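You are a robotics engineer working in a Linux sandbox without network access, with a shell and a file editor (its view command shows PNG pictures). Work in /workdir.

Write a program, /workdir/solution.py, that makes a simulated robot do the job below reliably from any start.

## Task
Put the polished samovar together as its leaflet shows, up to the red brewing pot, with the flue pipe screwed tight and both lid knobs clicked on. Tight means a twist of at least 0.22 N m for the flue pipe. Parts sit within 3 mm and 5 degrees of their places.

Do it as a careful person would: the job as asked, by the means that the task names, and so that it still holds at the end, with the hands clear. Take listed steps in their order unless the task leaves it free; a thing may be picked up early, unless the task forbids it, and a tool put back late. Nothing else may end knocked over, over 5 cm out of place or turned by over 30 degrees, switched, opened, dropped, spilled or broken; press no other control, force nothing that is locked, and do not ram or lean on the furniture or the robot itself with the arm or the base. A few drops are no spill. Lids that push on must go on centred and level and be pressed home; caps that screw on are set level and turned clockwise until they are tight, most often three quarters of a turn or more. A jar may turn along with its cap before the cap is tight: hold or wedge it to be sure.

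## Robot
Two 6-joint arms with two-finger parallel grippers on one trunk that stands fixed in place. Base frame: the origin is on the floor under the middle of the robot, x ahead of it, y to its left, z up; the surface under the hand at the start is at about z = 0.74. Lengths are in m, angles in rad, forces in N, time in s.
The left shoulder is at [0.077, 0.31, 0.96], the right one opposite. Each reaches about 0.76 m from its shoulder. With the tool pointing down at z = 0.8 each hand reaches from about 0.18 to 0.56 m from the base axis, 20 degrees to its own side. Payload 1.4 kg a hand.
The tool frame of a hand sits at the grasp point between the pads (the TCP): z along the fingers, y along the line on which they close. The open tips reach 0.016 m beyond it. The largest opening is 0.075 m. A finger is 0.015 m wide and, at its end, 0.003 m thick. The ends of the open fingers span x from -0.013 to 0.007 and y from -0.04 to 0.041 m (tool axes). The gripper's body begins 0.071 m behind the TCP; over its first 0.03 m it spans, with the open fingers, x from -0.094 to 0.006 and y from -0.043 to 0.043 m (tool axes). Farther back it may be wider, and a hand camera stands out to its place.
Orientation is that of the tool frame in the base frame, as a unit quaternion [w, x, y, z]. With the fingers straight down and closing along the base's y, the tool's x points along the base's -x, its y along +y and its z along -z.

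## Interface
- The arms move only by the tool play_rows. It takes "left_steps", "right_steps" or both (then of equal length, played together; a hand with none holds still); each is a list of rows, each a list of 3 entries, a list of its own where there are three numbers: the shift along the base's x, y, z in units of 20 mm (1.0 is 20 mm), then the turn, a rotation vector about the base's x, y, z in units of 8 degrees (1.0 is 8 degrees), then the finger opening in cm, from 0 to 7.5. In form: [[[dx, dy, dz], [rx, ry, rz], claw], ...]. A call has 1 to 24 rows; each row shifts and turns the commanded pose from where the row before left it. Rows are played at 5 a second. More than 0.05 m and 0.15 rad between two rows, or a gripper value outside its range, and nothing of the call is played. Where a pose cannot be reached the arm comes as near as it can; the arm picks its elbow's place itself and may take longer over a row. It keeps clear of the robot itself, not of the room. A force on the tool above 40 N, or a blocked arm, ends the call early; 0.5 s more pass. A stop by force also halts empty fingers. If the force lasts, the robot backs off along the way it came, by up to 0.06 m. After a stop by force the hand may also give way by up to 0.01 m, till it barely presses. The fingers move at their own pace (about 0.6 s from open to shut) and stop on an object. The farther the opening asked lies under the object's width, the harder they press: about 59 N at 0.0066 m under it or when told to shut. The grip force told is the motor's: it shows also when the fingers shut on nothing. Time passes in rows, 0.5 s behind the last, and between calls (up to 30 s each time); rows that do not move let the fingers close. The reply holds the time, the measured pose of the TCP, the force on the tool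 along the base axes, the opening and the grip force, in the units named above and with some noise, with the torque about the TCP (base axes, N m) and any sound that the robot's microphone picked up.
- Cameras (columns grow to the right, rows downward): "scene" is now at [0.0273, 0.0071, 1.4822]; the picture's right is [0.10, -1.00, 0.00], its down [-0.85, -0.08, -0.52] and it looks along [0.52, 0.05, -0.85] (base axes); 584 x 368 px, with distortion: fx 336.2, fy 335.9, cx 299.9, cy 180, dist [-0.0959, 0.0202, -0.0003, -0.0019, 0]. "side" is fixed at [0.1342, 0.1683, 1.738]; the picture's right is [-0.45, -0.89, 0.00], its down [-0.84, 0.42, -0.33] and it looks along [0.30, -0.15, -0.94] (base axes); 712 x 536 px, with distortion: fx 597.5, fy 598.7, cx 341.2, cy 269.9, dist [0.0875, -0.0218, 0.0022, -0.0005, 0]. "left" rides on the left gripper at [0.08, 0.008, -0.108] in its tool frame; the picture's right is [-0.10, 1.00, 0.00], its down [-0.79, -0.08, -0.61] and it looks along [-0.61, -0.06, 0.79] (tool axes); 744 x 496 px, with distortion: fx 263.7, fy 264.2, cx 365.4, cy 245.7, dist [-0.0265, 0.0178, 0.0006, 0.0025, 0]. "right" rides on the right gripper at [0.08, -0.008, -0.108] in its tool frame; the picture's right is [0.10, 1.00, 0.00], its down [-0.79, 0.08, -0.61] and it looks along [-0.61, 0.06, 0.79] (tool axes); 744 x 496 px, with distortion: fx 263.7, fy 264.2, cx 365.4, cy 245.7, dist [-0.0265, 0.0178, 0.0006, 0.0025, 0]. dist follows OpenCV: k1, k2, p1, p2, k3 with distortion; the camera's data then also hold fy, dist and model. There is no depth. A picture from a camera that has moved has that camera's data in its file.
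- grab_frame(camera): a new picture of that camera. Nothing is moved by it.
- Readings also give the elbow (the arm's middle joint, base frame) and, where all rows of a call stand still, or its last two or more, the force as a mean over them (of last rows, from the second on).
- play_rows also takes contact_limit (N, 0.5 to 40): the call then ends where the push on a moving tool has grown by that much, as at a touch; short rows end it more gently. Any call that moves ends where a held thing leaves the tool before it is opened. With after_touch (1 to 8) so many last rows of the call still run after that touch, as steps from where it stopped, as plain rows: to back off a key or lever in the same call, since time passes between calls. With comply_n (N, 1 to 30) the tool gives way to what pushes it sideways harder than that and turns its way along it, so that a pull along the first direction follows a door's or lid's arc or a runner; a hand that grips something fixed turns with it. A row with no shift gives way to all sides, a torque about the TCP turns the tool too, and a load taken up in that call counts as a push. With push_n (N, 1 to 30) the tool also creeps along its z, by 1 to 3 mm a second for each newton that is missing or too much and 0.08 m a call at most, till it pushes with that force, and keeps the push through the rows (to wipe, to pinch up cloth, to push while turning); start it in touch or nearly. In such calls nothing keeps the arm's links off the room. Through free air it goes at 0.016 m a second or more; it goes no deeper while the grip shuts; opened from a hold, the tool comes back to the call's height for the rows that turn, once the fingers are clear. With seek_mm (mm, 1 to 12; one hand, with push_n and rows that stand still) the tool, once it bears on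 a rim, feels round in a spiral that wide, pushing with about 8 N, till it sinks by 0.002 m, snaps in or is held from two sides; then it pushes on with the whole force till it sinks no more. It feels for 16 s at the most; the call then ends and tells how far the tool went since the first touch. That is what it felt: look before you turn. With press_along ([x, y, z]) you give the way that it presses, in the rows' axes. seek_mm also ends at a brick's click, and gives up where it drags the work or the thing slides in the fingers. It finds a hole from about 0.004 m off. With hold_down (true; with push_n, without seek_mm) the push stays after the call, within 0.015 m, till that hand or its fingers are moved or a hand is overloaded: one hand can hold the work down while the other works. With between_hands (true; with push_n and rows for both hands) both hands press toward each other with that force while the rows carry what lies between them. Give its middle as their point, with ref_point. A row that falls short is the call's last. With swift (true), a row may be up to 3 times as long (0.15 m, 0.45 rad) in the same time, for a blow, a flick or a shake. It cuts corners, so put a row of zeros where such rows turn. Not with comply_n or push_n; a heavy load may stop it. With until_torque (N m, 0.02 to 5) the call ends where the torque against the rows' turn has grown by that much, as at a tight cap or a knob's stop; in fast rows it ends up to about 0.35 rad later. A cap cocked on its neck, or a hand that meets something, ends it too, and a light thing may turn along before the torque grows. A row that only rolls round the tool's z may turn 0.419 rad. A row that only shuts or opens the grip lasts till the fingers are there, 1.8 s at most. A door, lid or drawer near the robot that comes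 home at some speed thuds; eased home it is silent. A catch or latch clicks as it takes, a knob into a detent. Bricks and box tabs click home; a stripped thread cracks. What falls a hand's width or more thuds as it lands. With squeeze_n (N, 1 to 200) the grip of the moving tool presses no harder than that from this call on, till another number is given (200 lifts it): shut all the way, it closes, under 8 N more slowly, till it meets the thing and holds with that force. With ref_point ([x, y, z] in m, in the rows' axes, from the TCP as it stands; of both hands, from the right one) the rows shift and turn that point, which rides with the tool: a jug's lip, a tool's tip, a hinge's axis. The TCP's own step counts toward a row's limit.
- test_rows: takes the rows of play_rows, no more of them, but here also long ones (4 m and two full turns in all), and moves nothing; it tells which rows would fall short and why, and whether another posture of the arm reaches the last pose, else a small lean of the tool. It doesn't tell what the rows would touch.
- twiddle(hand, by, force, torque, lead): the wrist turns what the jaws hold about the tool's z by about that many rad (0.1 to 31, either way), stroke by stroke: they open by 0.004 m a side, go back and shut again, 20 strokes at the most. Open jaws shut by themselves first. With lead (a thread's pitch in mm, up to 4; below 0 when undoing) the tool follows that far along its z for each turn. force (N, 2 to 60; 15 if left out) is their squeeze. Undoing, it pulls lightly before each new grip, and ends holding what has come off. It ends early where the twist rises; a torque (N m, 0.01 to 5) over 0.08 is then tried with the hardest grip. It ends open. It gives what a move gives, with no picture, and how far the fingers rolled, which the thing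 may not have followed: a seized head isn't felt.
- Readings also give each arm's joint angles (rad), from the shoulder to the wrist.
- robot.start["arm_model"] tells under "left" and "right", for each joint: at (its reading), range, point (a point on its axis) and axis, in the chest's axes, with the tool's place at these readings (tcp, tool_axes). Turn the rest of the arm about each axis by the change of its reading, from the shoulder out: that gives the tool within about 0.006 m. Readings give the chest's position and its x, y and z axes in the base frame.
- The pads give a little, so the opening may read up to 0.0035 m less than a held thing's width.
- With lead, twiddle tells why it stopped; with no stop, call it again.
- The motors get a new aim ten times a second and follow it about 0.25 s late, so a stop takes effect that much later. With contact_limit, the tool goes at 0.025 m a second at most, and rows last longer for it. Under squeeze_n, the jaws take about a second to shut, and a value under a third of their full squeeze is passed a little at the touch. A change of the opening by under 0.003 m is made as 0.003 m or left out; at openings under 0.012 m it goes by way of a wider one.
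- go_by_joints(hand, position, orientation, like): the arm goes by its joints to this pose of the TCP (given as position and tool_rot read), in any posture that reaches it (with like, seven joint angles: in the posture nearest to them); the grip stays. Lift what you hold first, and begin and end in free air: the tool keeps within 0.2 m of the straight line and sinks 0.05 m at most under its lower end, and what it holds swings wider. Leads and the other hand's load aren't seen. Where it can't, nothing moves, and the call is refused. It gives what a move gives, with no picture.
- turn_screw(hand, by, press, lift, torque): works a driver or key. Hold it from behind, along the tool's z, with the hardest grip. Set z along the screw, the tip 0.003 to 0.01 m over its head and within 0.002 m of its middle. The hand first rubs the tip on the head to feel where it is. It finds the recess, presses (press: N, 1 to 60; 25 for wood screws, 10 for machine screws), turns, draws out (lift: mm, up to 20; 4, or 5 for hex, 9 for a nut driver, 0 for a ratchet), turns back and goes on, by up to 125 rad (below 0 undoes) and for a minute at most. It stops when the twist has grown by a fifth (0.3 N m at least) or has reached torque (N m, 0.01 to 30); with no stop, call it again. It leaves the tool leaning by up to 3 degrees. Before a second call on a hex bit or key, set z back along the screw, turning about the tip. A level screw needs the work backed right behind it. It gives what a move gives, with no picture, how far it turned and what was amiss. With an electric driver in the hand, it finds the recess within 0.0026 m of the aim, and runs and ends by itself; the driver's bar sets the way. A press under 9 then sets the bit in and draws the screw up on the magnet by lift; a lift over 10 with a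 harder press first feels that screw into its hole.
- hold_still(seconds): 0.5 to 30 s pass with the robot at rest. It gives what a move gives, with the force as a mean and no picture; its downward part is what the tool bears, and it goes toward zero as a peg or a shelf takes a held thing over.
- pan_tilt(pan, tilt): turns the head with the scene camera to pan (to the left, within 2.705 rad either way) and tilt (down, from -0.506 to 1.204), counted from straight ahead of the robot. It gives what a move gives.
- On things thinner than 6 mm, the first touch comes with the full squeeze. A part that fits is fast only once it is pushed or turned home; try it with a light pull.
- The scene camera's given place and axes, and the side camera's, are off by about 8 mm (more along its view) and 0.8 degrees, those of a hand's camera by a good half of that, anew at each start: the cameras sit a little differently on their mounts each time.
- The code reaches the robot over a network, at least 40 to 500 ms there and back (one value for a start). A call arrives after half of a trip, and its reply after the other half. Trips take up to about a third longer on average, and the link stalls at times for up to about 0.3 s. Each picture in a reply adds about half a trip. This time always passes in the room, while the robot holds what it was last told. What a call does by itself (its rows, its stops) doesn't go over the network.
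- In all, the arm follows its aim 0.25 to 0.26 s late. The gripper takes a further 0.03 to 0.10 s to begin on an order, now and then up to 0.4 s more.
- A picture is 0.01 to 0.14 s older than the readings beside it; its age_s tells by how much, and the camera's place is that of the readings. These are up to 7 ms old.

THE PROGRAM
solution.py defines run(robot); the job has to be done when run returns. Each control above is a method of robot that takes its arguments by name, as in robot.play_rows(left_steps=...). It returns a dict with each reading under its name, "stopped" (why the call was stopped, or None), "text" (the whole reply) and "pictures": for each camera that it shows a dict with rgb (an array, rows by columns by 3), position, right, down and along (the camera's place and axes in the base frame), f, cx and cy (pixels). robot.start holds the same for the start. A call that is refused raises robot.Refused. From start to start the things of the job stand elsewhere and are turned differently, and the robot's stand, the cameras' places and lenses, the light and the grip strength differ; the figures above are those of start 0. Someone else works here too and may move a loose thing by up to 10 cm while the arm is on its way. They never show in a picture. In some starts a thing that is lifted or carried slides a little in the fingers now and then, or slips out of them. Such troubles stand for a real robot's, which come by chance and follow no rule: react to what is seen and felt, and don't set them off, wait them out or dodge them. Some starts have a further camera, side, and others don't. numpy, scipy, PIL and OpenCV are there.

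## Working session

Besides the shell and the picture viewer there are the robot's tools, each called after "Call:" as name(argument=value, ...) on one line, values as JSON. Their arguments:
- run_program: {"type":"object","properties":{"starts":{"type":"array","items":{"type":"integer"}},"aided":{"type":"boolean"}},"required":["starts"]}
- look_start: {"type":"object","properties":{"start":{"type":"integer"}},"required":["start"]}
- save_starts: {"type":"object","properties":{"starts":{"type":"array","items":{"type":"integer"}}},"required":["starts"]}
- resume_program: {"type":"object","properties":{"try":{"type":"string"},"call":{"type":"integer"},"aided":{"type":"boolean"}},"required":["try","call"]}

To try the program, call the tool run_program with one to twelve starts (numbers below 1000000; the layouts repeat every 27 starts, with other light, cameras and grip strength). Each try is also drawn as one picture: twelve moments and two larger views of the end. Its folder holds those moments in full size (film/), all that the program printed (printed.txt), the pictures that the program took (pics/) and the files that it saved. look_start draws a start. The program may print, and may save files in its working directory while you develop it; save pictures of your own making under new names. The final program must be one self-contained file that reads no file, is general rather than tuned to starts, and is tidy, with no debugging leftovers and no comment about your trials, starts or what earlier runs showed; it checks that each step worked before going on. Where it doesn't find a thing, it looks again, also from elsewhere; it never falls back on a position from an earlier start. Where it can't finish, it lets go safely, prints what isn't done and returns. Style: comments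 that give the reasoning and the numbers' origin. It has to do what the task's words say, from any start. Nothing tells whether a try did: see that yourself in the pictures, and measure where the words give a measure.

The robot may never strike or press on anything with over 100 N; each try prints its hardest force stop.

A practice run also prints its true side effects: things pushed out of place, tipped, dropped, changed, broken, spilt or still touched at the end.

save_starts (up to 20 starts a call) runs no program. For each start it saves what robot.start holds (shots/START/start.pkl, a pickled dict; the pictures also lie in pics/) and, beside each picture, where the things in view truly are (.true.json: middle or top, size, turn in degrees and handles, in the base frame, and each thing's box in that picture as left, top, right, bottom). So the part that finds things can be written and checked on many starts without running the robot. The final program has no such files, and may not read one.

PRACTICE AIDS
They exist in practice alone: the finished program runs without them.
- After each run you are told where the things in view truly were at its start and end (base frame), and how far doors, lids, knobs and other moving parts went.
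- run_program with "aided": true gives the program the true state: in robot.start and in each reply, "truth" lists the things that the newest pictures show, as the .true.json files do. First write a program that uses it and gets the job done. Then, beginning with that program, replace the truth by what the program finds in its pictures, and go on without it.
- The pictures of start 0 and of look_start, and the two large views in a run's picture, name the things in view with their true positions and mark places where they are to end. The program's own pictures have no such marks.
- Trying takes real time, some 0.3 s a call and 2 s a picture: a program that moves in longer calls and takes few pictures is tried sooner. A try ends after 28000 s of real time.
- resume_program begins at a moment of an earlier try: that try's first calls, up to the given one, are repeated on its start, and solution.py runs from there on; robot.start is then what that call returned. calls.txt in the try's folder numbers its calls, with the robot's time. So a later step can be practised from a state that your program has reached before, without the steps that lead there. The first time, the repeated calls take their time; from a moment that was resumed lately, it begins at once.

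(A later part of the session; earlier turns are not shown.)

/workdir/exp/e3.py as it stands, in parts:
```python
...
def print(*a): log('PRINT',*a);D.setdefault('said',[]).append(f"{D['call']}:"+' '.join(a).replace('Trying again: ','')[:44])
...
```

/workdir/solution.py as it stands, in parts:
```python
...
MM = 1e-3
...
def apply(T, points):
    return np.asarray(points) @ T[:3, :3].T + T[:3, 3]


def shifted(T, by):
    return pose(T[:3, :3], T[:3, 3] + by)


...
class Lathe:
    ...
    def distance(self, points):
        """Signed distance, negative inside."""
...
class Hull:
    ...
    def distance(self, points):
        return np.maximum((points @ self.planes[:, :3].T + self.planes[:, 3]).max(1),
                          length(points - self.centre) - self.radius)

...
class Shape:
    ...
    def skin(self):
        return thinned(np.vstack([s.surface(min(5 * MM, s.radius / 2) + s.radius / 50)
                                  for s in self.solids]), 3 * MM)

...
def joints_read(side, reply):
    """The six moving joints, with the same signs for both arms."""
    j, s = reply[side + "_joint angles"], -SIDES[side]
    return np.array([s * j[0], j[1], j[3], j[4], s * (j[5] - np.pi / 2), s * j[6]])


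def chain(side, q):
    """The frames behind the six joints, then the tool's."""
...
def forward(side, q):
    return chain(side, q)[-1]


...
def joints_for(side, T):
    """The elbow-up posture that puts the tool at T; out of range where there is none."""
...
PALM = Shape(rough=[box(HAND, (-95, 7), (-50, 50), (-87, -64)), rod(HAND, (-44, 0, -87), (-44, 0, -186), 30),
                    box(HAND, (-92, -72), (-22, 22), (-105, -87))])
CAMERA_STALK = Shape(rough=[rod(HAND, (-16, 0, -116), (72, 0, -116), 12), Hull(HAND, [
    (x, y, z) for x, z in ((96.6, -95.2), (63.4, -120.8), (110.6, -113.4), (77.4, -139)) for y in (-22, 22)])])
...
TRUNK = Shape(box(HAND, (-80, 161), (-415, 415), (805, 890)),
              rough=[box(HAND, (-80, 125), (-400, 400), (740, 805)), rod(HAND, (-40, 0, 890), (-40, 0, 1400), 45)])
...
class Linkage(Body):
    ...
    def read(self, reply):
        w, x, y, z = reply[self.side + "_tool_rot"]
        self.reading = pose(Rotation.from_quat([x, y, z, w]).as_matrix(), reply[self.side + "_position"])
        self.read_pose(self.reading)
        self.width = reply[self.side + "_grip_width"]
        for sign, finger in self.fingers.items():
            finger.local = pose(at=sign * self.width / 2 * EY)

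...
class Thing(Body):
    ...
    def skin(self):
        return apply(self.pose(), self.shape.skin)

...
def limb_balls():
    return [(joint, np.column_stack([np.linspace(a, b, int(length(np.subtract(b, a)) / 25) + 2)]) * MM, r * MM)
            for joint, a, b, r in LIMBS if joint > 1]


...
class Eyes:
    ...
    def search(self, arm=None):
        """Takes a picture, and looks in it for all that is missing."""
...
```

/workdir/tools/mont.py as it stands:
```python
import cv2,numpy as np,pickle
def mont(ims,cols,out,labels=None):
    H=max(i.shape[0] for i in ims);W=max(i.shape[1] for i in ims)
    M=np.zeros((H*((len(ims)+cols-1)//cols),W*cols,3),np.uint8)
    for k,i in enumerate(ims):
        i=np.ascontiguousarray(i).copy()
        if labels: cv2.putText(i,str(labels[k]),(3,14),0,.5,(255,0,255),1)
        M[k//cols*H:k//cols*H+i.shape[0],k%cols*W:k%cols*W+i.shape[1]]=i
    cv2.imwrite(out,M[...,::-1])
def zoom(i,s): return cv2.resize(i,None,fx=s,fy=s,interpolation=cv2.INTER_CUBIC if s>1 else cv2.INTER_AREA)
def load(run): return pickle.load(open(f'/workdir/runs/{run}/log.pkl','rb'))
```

View /workdir/tmp/a.png

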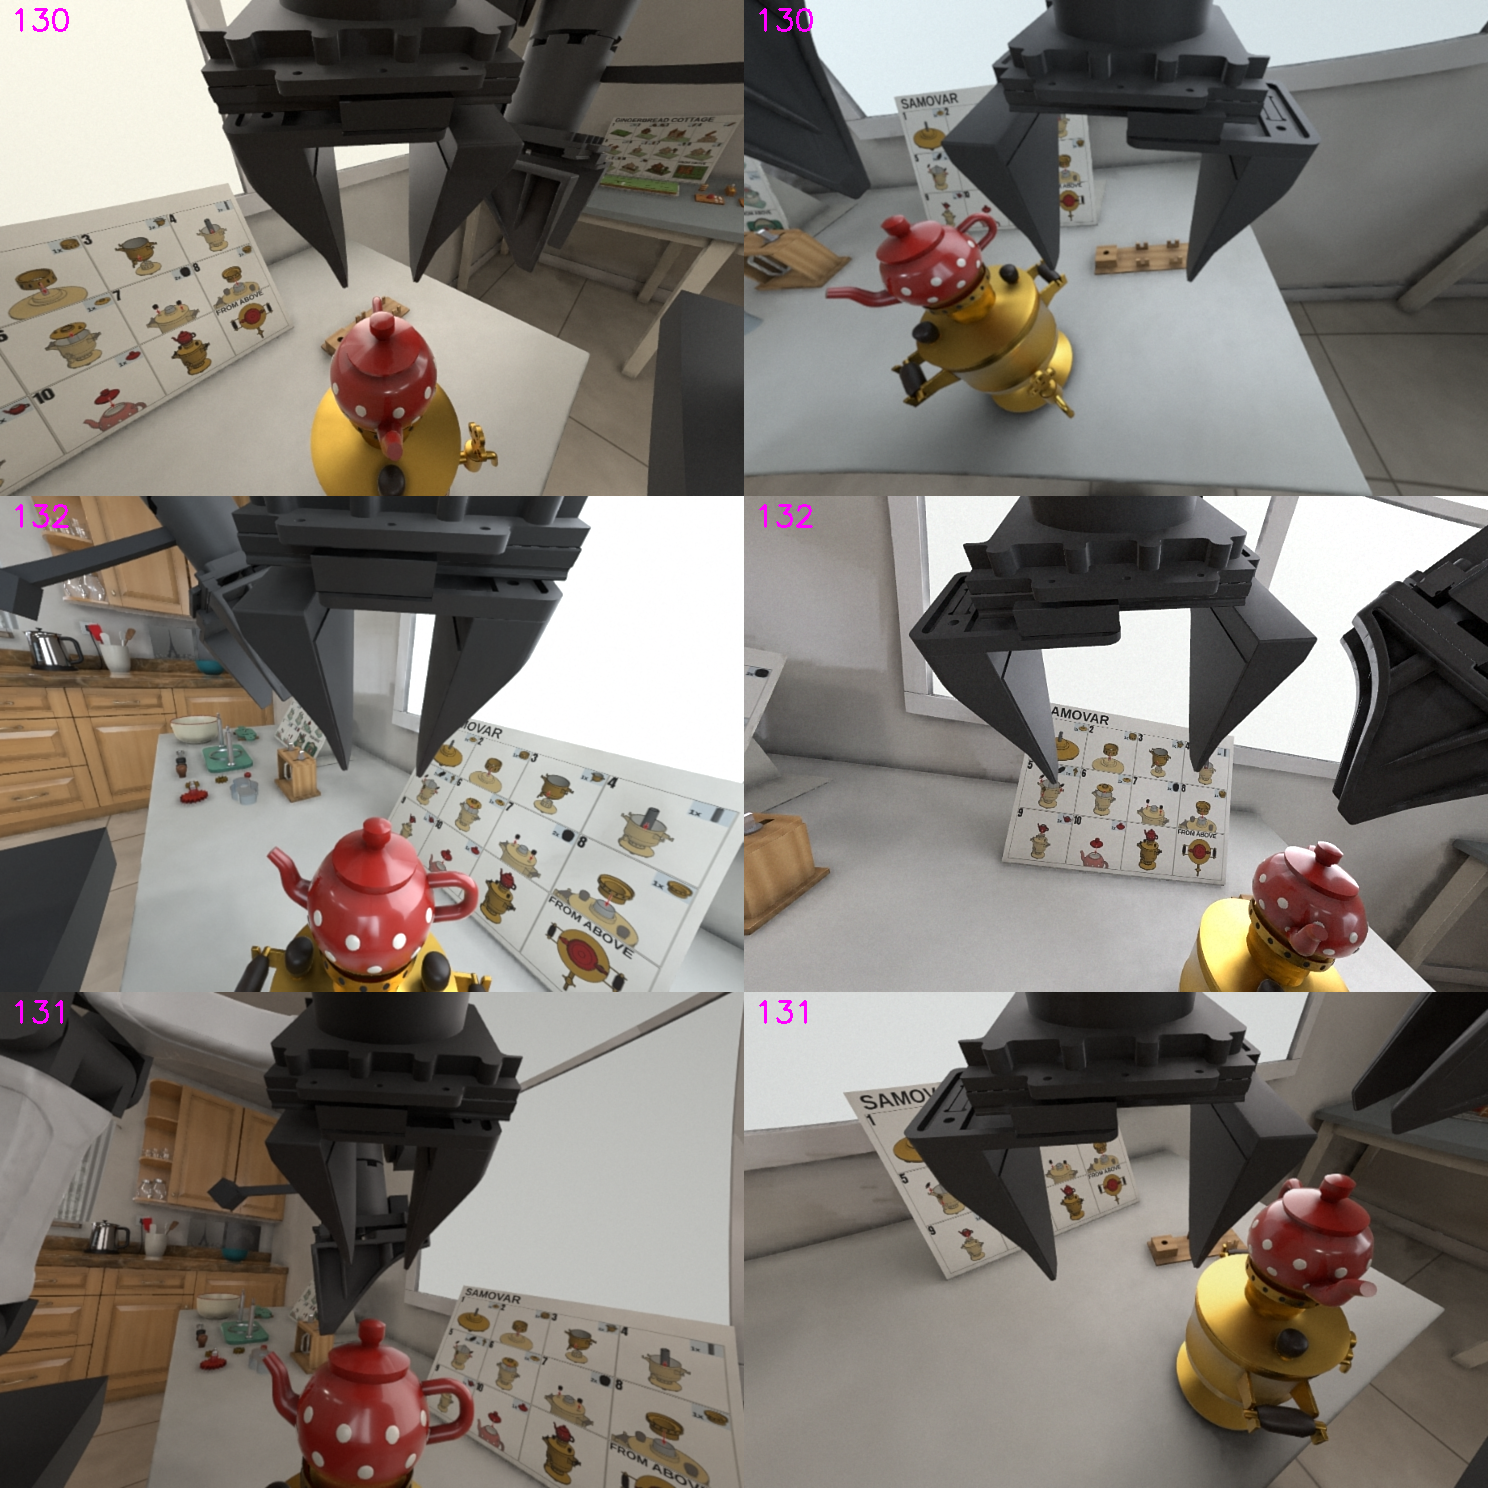

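```bash
cd /workdir && export OMP_NUM_THREADS=1 && python - <<'EOF'
exec(open('solution.py').read())
import pickle,re
np.set_printoptions(precision=1,suppress=True,linewidth=200)
CAM=CAMERA_STALK.coarse_skin
def gaps(side,q):
    fr=chain(side,q)
    g=min((TRUNK.distance(apply(fr[jn],pts),0.3)-r).min() for jn,pts,r in limb_balls())
    gp=TRUNK.distance(apply(fr[-1],PALM.skin),0.3).min()
    gc=TRUNK.distance(apply(fr[-1],CAMERA_STALK.skin),0.3)
    return np.array([g,gp,gc.min()])*1e3, apply(fr[-1],CAMERA_STALK.skin)[gc.argmin()]*1e3,CAMERA_STALK.skin[gc.argmin()]*1e3
q=joints_read('right',{'right_joint angles':[1.288, 1.176, 0.0, 0.962, 0.403, 2.231, 0.476]})
T=forward('right',q)
for n,d in [('here',(0,0,0)),("up5 BAD",(0,0,5)),("up20 BAD",(0,0,20)),("x20 ok",(20,0,0)),("x-10 BAD",(-10,0,0)),("y-20 BAD",(0,-20,0)),("y20 BAD",(0,20,0)),("down10 ok",(0,0,-10)),("x30up60 ok",(30,0,60))]:
    print(n,*gaps('right',joints_for('right',shifted(T,np.array(d)*MM))))
# accepted rows with the camera deep in the trunk model: where is it?
out=[]
for f in ['runs/020_start1','runs/020_start4','runs/047_start3']:
  for side,qs,t in pickle.load(open(f+'/tests.pkl','rb')):
    m=re.search(r'row (\d+): ([^;]*);',t)
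    k=int(m[1]) if m else len(qs)
    for q in qs[max(1,k-1):k]:
        g,w,l=gaps(side,q)
        if g[2]<-12: out.append((g,w,l,forward(side,q)))
for g,w,l,T in out[:25]: print('acc',g,w,l,'camera middle',apply(T,[.085,0,-.115])*1e3)
EOF
```

```text
here [ 5.4 19.3 -1.9] [159.1 193.9 808.3] [  77.4   22.  -139. ]
up5 BAD [10.4 21.5 -1.9] [159.1 193.9 813.3] [  77.4   22.  -139. ]
up20 BAD [25.4 28.9 -1.9] [159.1 193.9 828.3] [  77.4   22.  -139. ]
x20 ok [17.6 35.7 18.1] [179.1 193.9 808.3] [  77.4   22.  -139. ]
x-10 BAD [ 5.6 14.3 -5.6] [154.9 183.6 810.6] [  77.4   10.  -139. ]
y-20 BAD [ 5.3 19.3 -1.9] [159.1 173.9 808.3] [  77.4   22.  -139. ]
y20 BAD [ 5.5 19.3 -1.9] [159.1 213.9 808.3] [  77.4   22.  -139. ]
down10 ok [-1.7 15.7  4.4] [164.9 183.6 800.6] [  77.4   10.  -139. ]
x30up60 ok [64.9 64.3 28.1] [189.1 193.9 868.3] [  77.4   22.  -139. ]
acc [ 53.   61.9 -14.9] [144.8 276.  875.1] [ 98.2 -22.  -97.2] camera middle [157.8 281.1 903. ]
acc [ -0.7  15.1 -42.4] [ 57.6 -14.6 847.4] [ 110.6   -6.  -113.4] camera middle [ 65.  -21.3 871.8]
acc [  7.3  38.2 -30.8] [ -26.2   -3.1 1010.5] [ 110.6  -22.  -113.4] camera middle [   0.9   -2.  1030.7]
acc [ 47.8  13.7 -18. ] [143.  322.9 860.7] [ 96.6  22.  -95.2] camera middle [173.7 329.9 865.3]
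acc [  2.8  -2.4 -42.3] [ 78.4  20.6 847.7] [ 92.9 -22.  -98. ] camera middle [ 84.5  21.5 875.9]
acc [ 59.1  -0.8 -36.1] [ 69.4  51.5 853.9] [ 96.6 -22.  -95.2] camera middle [ 58.   68.  878.6]
acc [ 44.4  16.8 -39.9] [111.8 126.7 850.1] [ 96.6 -22.  -95.2] camera middle [132.1 126.8 874.6]
acc [ 25.6   8.9 -42.4] [ 83.4  92.8 847.6] [  97.6  -22.  -104.1] camera middle [ 98.6 104.3 867.6]
acc [ 95.2  58.1 -20.7] [ 140.3 -155.6  863.1] [ 110.6   22.  -113.4] camera middle [ 172.9 -162.   869.1]
acc [ 75.1  47.1 -35. ] [126.  -32.5 854.6] [ 110.6   18.  -113.4] camera middle [150.6 -45.2 869.3]
acc [ 66.4  38.3 -16.2] [144.8 -41.3 846.6] [ 110.6   22.  -113.4] camera middle [174.  -44.  863.4]
acc [ 68.4  20.8 -19.2] [ 141.8 -307.7  869.1] [ 96.6 -22.  -95.2] camera middle [ 147.5 -293.3  896.8]
acc [ 93.3  52.2 -15.9] [ 145.1 -186.9  865.8] [ 110.6   22.  -113.4] camera middle [ 178.3 -192.9  866.3]
acc [ 65.1  17.8 -24. ] [137.  114.7 855.6] [ 110.6   22.  -113.4] camera middle [164.9 119.1 874.1]
acc [ 77.   28.1 -31. ] [ 130.  -149.5  858.9] [ 110.6    7.3 -113.4] camera middle [ 149.7 -163.6  870. ]
acc [ 99.5  59.3 -16.6] [ 144.4 -331.3  873.4] [ 105.9   -7.3 -107.3] camera middle [ 167.6 -327.7  874.1]
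acc [ 31.8  14.7 -42.4] [ 112.9 -199.1  847.4] [  78.5   18.  -109.2] camera middle [ 110.7 -209.5  864.4]
acc [ 44.7  40.3 -25.3] [  54.6 -101.9  864.7] [ 110.6   22.  -113.4] camera middle [  51.8 -103.   898.3]
acc [ 59.8  65.5 -22. ] [ -29.3  -20.3 1066.2] [ 110.6   22.  -113.4] camera middle [   0.9  -32.6 1075.1]
acc [ 69.5  21.9 -33.2] [122.5  23.6 856.8] [ 96.6 -22.  -95.2] camera middle [133.5  34.2 884.7]
acc [ 78.2  57.  -17.7] [ -12.9    2.9 1032.3] [ 110.6   22.  -113.4] camera middle [  17.7    1.3 1046.6]
acc [ 38.3  18.1 -27.7] [133.3 188.2 861.7] [ 110.6  -22.  -113.4] camera middle [166.3 181.  863.7]
acc [ 77.5  11.  -17.9] [132.  266.3 872.1] [ 96.6 -22.  -95.2] camera middle [160.2 271.2 886. ]
acc [ 97.9  30.8 -14.2] [146.3 294.2 875.8] [ 96.6 -22.  -95.2] camera middle [173.7 309.5 880.7]
acc [ 56.5  79.2 -12.4] [148.6   2.8 868.4] [ 110.6  -22.  -113.4] camera middle [172.9  25.7 873.9]
```

```bash
cd /workdir && for s in 131 136 139; do echo "== $s"; cat runs/045_start$s/printed.txt; grep -n -B3 -A3 go_by runs/045_start$s/calls.txt | cut -d- -f2- | tr '\n' ';'; echo; done; sed -n 1,80p src/b_solid.py
```

```text
== 131
Trying again: the foot has been moved

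== 136
Trying again: the lid is not where it was seen
Trying again: the left hand falls short
656 961.1 s play_rows;657 961.2 s grab_frame;658 962.3 s play_rows;659:659 963.1 s go_by_joints;660 964.0 s play_rows;661 964.7 s play_rows;662 967.3 s play_rows;
== 139
Trying again: stopped in row 8 (left hand): the arm was blocked; the commanded pose is now the measured one
210 384.0 s play_rows;211 385.3 s play_rows;212 388.2 s play_rows;213:213 389.3 s go_by_joints;214 390.4 s play_rows;215 391.4 s play_rows;216 395.1 s play_rows;
# ----------------------------------------------------------------------------
# Solids. One description serves for seeing (edges, rays) and for clearance.
# ----------------------------------------------------------------------------

ROOM, TABLE, BRASS, STEEL, TIN, BLACK, RED, WOOD, HAND, WHITE = range(10)
FAR = 9.0
CREASE = np.cos(38 * DEG)  # faces that meet more sharply than this show a line


class Lathe:
    """A turned solid. `profile` is its closed (r, z) outline in mm, anticlockwise.
    A third entry in a corner names another finish for the face that begins there."""

    def __init__(self, finish, profile, at=(0, 0, 0), axis=EZ):
        self.frame = pose(swing(EZ, np.add(axis, 1e-9 * EX)), np.array(at) * MM)
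        self.back = inverse(self.frame)
        self.corner = np.array([p[:2] for p in profile], float) * MM
        self.finish, self.finishes = finish, np.array([p[2] if len(p) > 2 else finish for p in profile])
        self.side = np.roll(self.corner, -1, 0) - self.corner
        self.normal = unit(self.side[:, ::-1] * [1, -1])
        self.real = self.corner[:, 0] * 2 + self.side[:, 0] > 1e-6  # not the axis itself
        mid = (self.corner[:, 1].min() + self.corner[:, 1].max()) / 2
        self.centre = apply(self.frame, mid * EZ)
        self.radius = length(self.corner - [0, mid]).max()

    def _spun(self, rz, turn):
        r, z = np.broadcast_to(rz, (len(turn), 2)).T
        return np.column_stack([r * np.cos(turn), r * np.sin(turn), z])

    def hit(self, eye, rays):
        """Distance along each ray to the solid, and the finish there."""
        o, d = apply(self.back, eye), rays @ self.frame[:3, :3]
        (r0, z0), (dr, dz) = self.corner[self.real].T, self.side[self.real].T
        flat = np.abs(dz) < 1e-6
        dd, od = np.square(d[:, :2]).sum(1)[:, None], (d[:, :2] @ o[:2])[:, None]
        oo, up = o[:2] @ o[:2], d[:, 2:] + 1e-12
        # A face is the cone r = k0 + k1 * t along the ray, or a flat ring.
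        slope = dr / np.where(flat, 1, dz)
        k0, k1 = r0 + slope * (o[2] - z0), slope * up
        a, b, c = dd - k1 * k1 + 1e-14, od - k0 * k1, oo - k0 * k0
        root = b * b - a * c
        t = (-b - np.sign(dz) * np.sqrt(np.abs(root))) / a  # the root at which the ray enters
        along = np.where(root > 0, (o[2] + t * up - z0) / np.where(flat, 1, dz), -1)
        t[:, flat] = level = (z0[flat] - o[2]) / up
        along[:, flat] = (np.sqrt(np.abs(oo + level * (2 * od + level * dd))) - r0[flat]) / dr[flat]
        t[(along < 0) | (along > 1) | (t < 0)] = FAR
        return t.min(1), self.finishes[self.real][t.argmin(1)]

    def distance(self, points):
        """Signed distance, negative inside."""
        p = apply(self.back, points)
        (r0, z0), (dr, dz) = self.corner[self.real].T, self.side[self.real].T
        r, z = np.hypot(p[:, 0], p[:, 1])[:, None] - r0, p[:, 2:] - z0
        s = np.clip((r * dr + z * dz) / (dr * dr + dz * dz), 0, 1)
        crossed = ((z >= 0) != (z >= dz)) & (r < dr * z / (dz + 1e-12))
        return np.hypot(r - s * dr, z - s * dz).min(1) * (1 - 2 * (crossed.sum(1) % 2))

    def edges(self, eye, spacing):
        """Points and directions of the outlines and creases that face the eye."""
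        o = apply(self.back, eye)
        reach, toward = np.hypot(o[0], o[1]) + 1e-9, bearing(o)
        # A face is turned to the eye where nr * reach * cos(turn - toward) > bound.
        nr = self.normal[:, 0]
        bound = ((self.corner - [0, o[2]]) * self.normal).sum(1)
        points, ways = [np.zeros((0, 3))], [np.zeros((0, 3))]
        for i, corner in enumerate(self.corner):
            if corner[0] > 0:
                turn = np.linspace(0, 2 * np.pi, int(2 * np.pi * corner[0] / spacing) + 3, False)
                ahead = reach * np.cos(turn - toward)
                this, last = nr[i] * ahead > bound[i], nr[i - 1] * ahead > bound[i - 1]
                shows = (self.normal[i] @ self.normal[i - 1] < CREASE
                         or self.finishes[i] != self.finishes[i - 1])
                convex = self.normal[i - 1] @ self.side[i] < 0
                turn = turn[(this != last) & convex | this & last & shows]
                points.append(self._spun(corner, turn))
                ways.append(self._spun((1, 0), turn + np.pi / 2))
            if self.real[i] and abs(bound[i]) < abs(nr[i]) * reach:
                count = int(length(self.side[i]) / spacing + 0.5)
                steps = (np.arange(count)[:, None] + 0.5) / max(count, 1)
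                for sign in (-1, 1):
```

```bash
cd /workdir && cat src/j_eyes.py && sed -n 80,216p src/b_solid.py
```

```text
# ----------------------------------------------------------------------------
# Looking
# ----------------------------------------------------------------------------

GONE = 0.2  # the quality of fit under which a thing is surely not there


class Eyes:
    def __init__(self, robot, world):
        self.robot, self.world = robot, world
        self.head = Body(world, None, pose())
        self.head_camera = Body(world, self.head, pose(), spread((8, 8, 14), 0.8))
        for arm in world.arms:
            self.see_fingers(arm, Picture(robot.start["pictures"][arm.side], arm.camera))

    def see_fingers(self, arm, picture):
        """The fingers show how the camera sits on its mount."""
        for finger in arm.fingers.values():
            self.world.sight([picture], finger)

    def picture(self, arm=None):
        """A new picture from a hand, or from the head."""
        def grab(name, camera):
            return Picture(self.robot.grab_frame(camera=name)["pictures"][name], camera)

        if not arm:
            picture = grab("scene", self.head_camera)
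            self.head.local = picture.told
            return picture
        # A picture is a little older than the place told with it, so the arm has to be at rest.
        for attempt in range(4):
            if attempt:
                arm.take_in(self.robot.hold_still(seconds=0.5))
            picture = grab(arm.side, arm.camera)
            off = change_between(arm.reading @ arm.mount, picture.told)
            if length(off[:3]) < 2.5 * MM:
                arm.mount = nudged(arm.mount, 0.05 * off)  # single readings are rounded; their mean is not
                break
        arm.read_pose(picture.told @ inverse(arm.mount))
        arm.renew_play()
        if not arm.held:
            self.see_fingers(arm, picture)
        return picture

    def take_stock(self, picture, enough=99, but=(), within=FAR):
        """Places the camera by the things that show best, till `enough` of them fit. Gives up those that
        are not where they were."""
        world, eye, qualities = self.world, picture.camera.pose()[:3, 3], {}
        for thing in sorted(world.things, key=lambda t: length(t.middle() - eye) / np.sqrt(t.shape.radius)):
            # The leaflet's drawings are known too roughly to go by, and so is the pipe till its ends are told apart.
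            rough = thing.kind is LEAFLET or thing.kind is PIPE and not thing.examined
            if (enough and thing.found and thing not in but and not rough
                    and isinstance(thing.root(), Thing) and length(thing.middle() - eye) < within
                    and (quality := world.sight([picture], thing)) is not None):
                qualities[thing] = quality
                enough -= quality > FITS
        for thing in world.things:
            group = thing.group()
            best = max(qualities.get(each, 0) for each in group)
            if (thing.found and not (thing.seat and thing.parent) and best < FITS and group[0] in qualities
                    and world.in_plain_view(picture, group[0])
                    and (self.track([picture], group[0], thing) or 0) < FITS and best < GONE):
                thing.set_found(False, maybe_hidden=True)

    def glance(self):
        """Takes stock from the head. Its view is always the same, so its errors would add up in the filter."""
        before = self.world.state()
        self.take_stock(self.picture())
        self.world.restore(before)

    def track(self, pictures, seen, moved):
        """Fits the thing `seen`, allowing that `moved` has been pushed a little or has slid in the fingers."""
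        def guess():
            if isinstance(moved.parent, Linkage):
                self.world.loosen(moved, spread((3, 0.7, 5), (2, 5, 2)), moved.parent.pose() @ pose(at=PAD))
            elif moved.parent:
                self.world.loosen(moved, spread(3, 5))
            else:
                self.world.loosen(moved, spread((5, 5, 0.1), (0.1, 0.1, 8)), pose(at=moved.pose()[:3, 3]))
            return 0.12 if isinstance(moved.parent, Thing) else 0.05  # by so much it has to fit better
        return self.world.sight(pictures, seen, [lambda: 0, guess])

    def views(self, arms, but):
        """New pictures from these hands, each placed by two things other than those in `but`."""
        pictures = [self.picture(arm) for arm in arms]
        for picture in pictures:
            self.take_stock(picture, 2, but)
        return pictures

    def look(self, arms, thing, under=None):
        """Fits `thing`, and the part `under` it, to new pictures from these hands. Gives them, and the thing's quality."""
        pictures = self.views(arms, but=[thing, under])
        if under:
            self.track(pictures, under, under.root())
        quality = self.track(pictures, thing.group()[0], thing)
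        if thing.kind is POT:  # its round body fits at any turn, and a fit catches its spout only from 3 degrees off
            Poll(thing, spins(51, 5, first=-25)).count(pictures, to_beat=10)
        return pictures, quality

    def check(self, arms, thing, under=None):
        """Looks, and gives `thing` up if it is not there."""
        pictures, quality = self.look(arms, thing, under)
        if quality is not None and quality < CHANCE:
            thing.set_found(False, maybe_hidden=isinstance(thing.parent, Thing))
            raise Setback(f"{thing} is not where it should be")
        return pictures

    def search(self, arm=None):
        """Takes a picture, and looks in it for all that is missing."""
        self.take_stock(picture := self.picture(arm))
        for thing in self.world.things:
            if thing.maybe_hidden:
                thing.set_found(True)
                if not (self.world.in_plain_view(picture, largest := thing.group()[0])
                        and (self.world.sight([picture], largest) or 0) > FITS):
                    thing.set_found(False, maybe_hidden=True)
        if not arm:
            self.world.sight([picture], self.world.trunk)
        search = Search(self.world, picture)
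        for thing in self.world.things:
            if not thing.found and (thing.parent is None or thing.parent.found):
                search.find(thing)
        return search


class Poll:
    """Tells which way round a thing lies. Each of `turns`, a change of its pose, is tried in each
    view, and the evidence adds up. `lead` is by how many edge points the best is ahead."""

    def __init__(self, thing, turns):
        self.thing, self.world, self.turns = thing, thing.world, np.array(turns)
        self.votes, self.lead = np.zeros(len(turns)), 0.0

    def guess(self, by):
        self.world.turn(self.thing, by)
        if self.thing.kind.fold < TURNS:
            self.world.loosen(self.thing, spread(0.5, (0, 0, 8)))
        elif len(self.turns) > 1:  # a fit with its ends mixed up has left it some millimetres off
            self.world.loosen(self.thing, spread((4.5, 4.5, 1), (1.5, 1.5, 5)), pose(at=self.thing.middle()))
        return 0

    def count(self, pictures, to_beat=0.0):
        """Whether the thing fits these pictures in some way. Takes the best way, if its lead is over `to_beat`."""
        seen = self.thing.group()[0]
        trials = [trial for by in self.turns for trial in self.world.trials(pictures, seen, [lambda: self.guess(by)])]
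        if len(trials) < len(self.turns) or max(trial.quality for trial in trials) < FITS:
            return False
        self.votes += [trial.evidence for trial in trials]
        best = self.votes.argmax()
        same, near = seen.kind.alike(trials[best].pose), (14 if seen.kind.fold < TURNS else 45) * DEG
        rivals = [all(length(change_between(T, trial.pose)[3:]) > near for T in same) for trial in trials]
        self.lead = self.votes[best] - self.votes[rivals].max(initial=0)
        if self.lead > to_beat and trials[best].quality > FITS:
            self.world.restore(trials[best].state)
            self.turns = inverse(self.turns[best]) @ self.turns
        return True


                for sign in (-1, 1):
                    turn = np.full(count, toward + sign * np.arccos(bound[i] / (nr[i] * reach)))
                    points.append(self._spun(corner + steps * self.side[i], turn))
                    ways.append(self._spun(unit(self.side[i]), turn))
        return apply(self.frame, np.vstack(points)), np.vstack(ways) @ self.frame[:3, :3].T

    def surface(self, spacing):
        rings = [corner + s * side
                 for corner, side in zip(self.corner[self.real], self.side[self.real])
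                 for s in np.linspace(0, 1, int(length(side) / spacing) + 1, False)]
        return apply(self.frame, np.vstack([
            self._spun(ring, np.linspace(0, 2 * np.pi, int(2 * np.pi * ring[0] / spacing) + 4, False))
            for ring in rings]))


class Hull:
    """The convex solid round some corners, given in mm."""

    def __init__(self, finish, corners):
        self.finish = finish
        corners = np.array(corners, float) * MM
        hull = ConvexHull(corners)
        planes = hull.equations
        self.planes = planes[np.unique(planes.round(6), axis=0, return_index=True)[1]]
        self.triangles = corners[hull.simplices]
        seams = [(i, j, *np.delete(hull.simplices[i], k))
                 for i, row in enumerate(hull.neighbors) for k, j in enumerate(row)
                 if i < j and planes[i, :3] @ planes[j, :3] < 0.99999]
        one, other, start, end = np.array(seams).T
        self.one, self.other = planes[one], planes[other]
        self.start, self.side = corners[start], corners[end] - corners[start]
        self.centre = (corners.min(0) + corners.max(0)) / 2
        self.radius = length(corners - self.centre).max()

    def hit(self, eye, rays):
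        rate = rays @ self.planes[:, :3].T + 1e-12
        t = -(self.planes @ np.append(eye, 1)) / rate
        enter, leave = np.where(rate < 0, t, -FAR).max(1), np.where(rate > 0, t, FAR).min(1)
        return np.where((enter < leave) & (enter > 0), enter, FAR), np.full(len(rays), self.finish)

    def distance(self, points):
        return np.maximum((points @ self.planes[:, :3].T + self.planes[:, 3]).max(1),
                          length(points - self.centre) - self.radius)

    def edges(self, eye, spacing):
        one, other = self.one @ np.append(eye, 1) > 0, self.other @ np.append(eye, 1) > 0
        sharp = (self.one * self.other)[:, :3].sum(1) < CREASE
        counts = (length(self.side) / spacing + 0.5).astype(int) * ((one != other) | one & sharp)
        seam = np.repeat(np.arange(len(counts)), counts)
        steps = (np.arange(len(seam)) - (counts.cumsum() - counts)[seam] + 0.5) / counts[seam]
        return self.start[seam] + steps[:, None] * self.side[seam], unit(self.side[seam])

    def surface(self, spacing):
        points = []
        for corners in self.triangles:
            n = int(length(corners - np.roll(corners, 1, 0)).max() / spacing) + 1
            shares = [(i, j, n - i - j) for i in range(n + 1) for j in range(n + 1 - i)]
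            points.append(np.array(shares) / n @ corners)
        return np.vstack(points)


def box(finish, xs, ys, zs):
    return Hull(finish, list(itertools.product(xs, ys, zs)))


def rod(finish, start, end, radius, end_radius=None):
    way = np.subtract(end, start)
    return Lathe(finish, [(0, 0), (radius, 0), (end_radius or radius, length(way)), (0, length(way))],
                 start, unit(way))


class Shape:
    """A rigid body made of solids. The `rough` ones only hide and obstruct: their edges are not used."""

    def __init__(self, *exact, rough=()):
        self.exact = exact
        self.solids = solids = (*exact, *rough)
        self.centre = max(solids, key=lambda s: s.radius).centre
        self.radius = max(length(s.centre - self.centre) + s.radius for s in solids)

    def skin(self):
        return thinned(np.vstack([s.surface(min(5 * MM, s.radius / 2) + s.radius / 50)
                                  for s in self.solids]), 3 * MM)

    def coarse_skin(self):
        return thinned(self.skin, max(self.radius / 6, 4 * MM))

    def hit(self, eye, rays):
        t, finish = np.full(len(rays), FAR), np.full(len(rays), ROOM)
        for solid in self.solids:
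            near = passing(eye, rays, solid.centre, solid.radius)
            if len(near):
                here, what = solid.hit(eye, rays[near])
                first = here < t[near]
                t[near[first]], finish[near[first]] = here[first], what[first]
        return t, finish

    def distance(self, points, within):
        """Signed distance of each point, exact only where it is under `within`."""
        out = np.full(len(points), FAR)
        for solid in self.solids:
            near = np.flatnonzero(length(points - solid.centre) < solid.radius + within)
            if len(near):
                out[near] = np.minimum(out[near], solid.distance(points[near]))
        return out

    def edges(self, eye, spacing):
        points, ways = zip(*(s.edges(eye, spacing) for s in self.exact))
        return np.vstack(points), np.vstack(ways)


def thinned(points, cell):
    return points[np.unique(np.floor(points / cell + 0.25).astype(int), axis=0, return_index=True)[1]]


def passing(eye, rays, centre, radius):
    """Indices of the (unit) rays that meet a sphere."""
    gap = np.square(centre - eye).sum() - radius ** 2
    return np.flatnonzero(rays @ (centre - eye) > (np.sqrt(gap) if gap > 0 else -FAR))


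def cast(eye, rays, placed):
    """First hit of each ray among (shape, pose) pairs: distance, finish, index of the pair."""
    t = np.clip((TABLE_Z - 2 * MM - eye[2]) / np.minimum(rays[:, 2], -1e-6), 0, FAR)
    finish, owner = np.where(t < 1.2, TABLE, ROOM), np.full(len(rays), -1)
    t[:] = FAR
    for k, (shape, T) in enumerate(placed):
        near = passing(eye, rays, apply(T, shape.centre), shape.radius)
        if len(near):
            here, what = shape.hit(apply(inverse(T), eye), rays[near] @ T[:3, :3])
            first = here < t[near]
            t[near[first]], finish[near[first]], owner[near[first]] = here[first], what[first], k
    return t, finish, owner
```

```bash
cd /workdir && sed -n 196,232p runs/045_start139/calls.txt | tr '\n' ';'; ls runs/045_start139/pics/*.png | sed 's/.*\///' | sort -n | awk -F_ '$1>180 && $1<240' | tr '\n' ' '; echo; sed -n 645,675p runs/045_start136/calls.txt | tr '\n' ';'; cat tools/snap.py | head -30
```

```text
196 355.2 s play_rows;197 355.6 s grab_frame;198 361.7 s play_rows;199 366.8 s play_rows;200 370.5 s play_rows;201 370.9 s grab_frame;202 371.4 s grab_frame;203 373.2 s play_rows;204 374.3 s play_rows;205 374.7 s grab_frame;206 375.2 s grab_frame;207 377.0 s play_rows;208 380.1 s play_rows;209 382.8 s play_rows;210 384.0 s play_rows;211 385.3 s play_rows;212 388.2 s play_rows;213 389.3 s go_by_joints;214 390.4 s play_rows;215 391.4 s play_rows;216 395.1 s play_rows;217 398.2 s play_rows;218 398.6 s grab_frame;219 404.8 s play_rows;220 409.0 s play_rows;221 412.1 s play_rows;222 412.5 s grab_frame;223 414.0 s play_rows;224 415.0 s play_rows;225 416.1 s play_rows;226 416.5 s grab_frame;227 418.6 s play_rows;228 419.9 s play_rows;229 421.1 s play_rows;230 422.4 s play_rows;231 424.1 s play_rows;232 425.2 s play_rows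;181_right.png 187_left.png 188_right.png 192_left.png 193_right.png 200_left.png 201_right.png 211_left.png 212_right.png 213_scene.png 216_left.png 218_left.png 220_left.png 230_left.png 235_left.png 236_right.png 239_left.png 
645 941.8 s play_rows;646 943.2 s play_rows;647 944.6 s play_rows;648 946.8 s play_rows;649 948.0 s play_rows;650 949.0 s play_rows;651 951.0 s play_rows;652 951.0 s grab_frame;653 951.2 s grab_frame;654 951.6 s grab_frame;655 956.9 s play_rows;656 961.1 s play_rows;657 961.2 s grab_frame;658 962.3 s play_rows;659 963.1 s go_by_joints;660 964.0 s play_rows;661 964.7 s play_rows;662 967.3 s play_rows;663 967.4 s grab_frame;664 973.4 s play_rows;665 976.8 s play_rows;666 981.1 s play_rows;667 981.2 s grab_frame;668 982.5 s play_rows;669 982.6 s grab_frame;670 984.0 s play_rows;671 984.8 s play_rows;672 985.6 s play_rows;673 986.8 s play_rows;674 987.6 s play_rows;675 988.4 s play_rows;"""Offline access to a dev run's looks."""
import sys,os,glob,json,pickle,time
os.environ['OMP_NUM_THREADS']=os.environ['OPENBLAS_NUM_THREADS']='1'
sys.path.insert(0,'/workdir/tools')
from mont import *
for f in sorted(glob.glob('/workdir/src/*.py')): exec(compile(open(f).read(),f,'exec'))
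np.set_printoptions(precision=1,suppress=True,linewidth=170)
SH={k:globals()[k.upper()].shape for k in 'foot ring urn pipe lid knob crown pot cap key handle holder leaflet'.split()}
def rundir(r):
    r=str(r).split('.');return glob.glob(f'/workdir/runs/{int(r[0]):03d}_start'+(r[1] if r[1:] else '*'))[0]
def picdata(f):
    d=json.load(open(f[:-3]+'json'));d['rgb']=cv2.imread(f)[...,::-1].copy();return d
def snaps(r):
    d=rundir(r);S=[];f=open(d+'/snaps.pkl','rb')
    while True:
        try: x=pickle.load(f);S+=x if isinstance(x,list) else [x]
        except EOFError: break
    P=sorted((f for f in glob.glob(d+'/pics/*.png') if '/000_' not in f),key=lambda f:int(f.split('/')[-1].split('_')[0]))
    for i,s in enumerate(S): s['file']=P[s.get('pic',i+1)-1];s['run']=r
    return {s['call']:s for s in S}
def placed_of(F):
    pl=[(SH[t[0]],t[1]) for t in F['things']]
    if F.get('tool') is not None: pl+=[(FINGERS[s],F['tool']@pose(at=s*F['width']/2*EY)) for s in(-1,1)]+[(PALM,F['tool'])]
    return pl
def outlines(F,pic,far=.5,fingers=False):
    pl=placed_of(F);O=[]
    for k in range(len(F['things'])+2*fingers):
        if length(apply(pl[k][1],pl[k][0].centre)-F['cam'][:3,3])>far: continue
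        o=Outline(pic,F['cam'],[pl[k]]+pl[:k]+pl[k+1:]);o.k=k;o.name=F['things'][k][0] if k<len(F['things']) else 'f'
        if len(o.pixels)>10: O.append(o)
```

```bash
cd /workdir && python - <<'EOF'
import cv2,numpy as np,glob
d='runs/045_start139/pics/'
P=sorted((f for f in glob.glob(d+'*.png') if '/000_' not in f),key=lambda f:int(f.split('/')[-1].split('_')[0]))
calls=[l.split() for l in open('runs/045_start139/calls.txt')]
G=[int(c[0]) for c in calls if c[-1]=='grab_frame']
print(len(P),len(G),[l for l in calls if l[-1] not in('grab_frame','play_rows')][:5])
off=len(P)-len(G)
ims=[]
for c in (205,206,218,222):
    f=P[G.index(c)+off];im=cv2.imread(f);im=im if 'scene' in f else im[::-1,::-1].copy();im=cv2.resize(im,(744,496));cv2.putText(im,f'{c} {f[-14:]}',(10,30),0,.8,(255,0,255),2);ims.append(im)
cv2.imwrite('tmp/a.png',np.vstack([np.hstack(ims[:2]),np.hstack(ims[2:])]))
EOF
```

```text
190 190 [['1', '1.4', 's', 'pan_tilt'], ['213', '389.3', 's', 'go_by_joints']]
```

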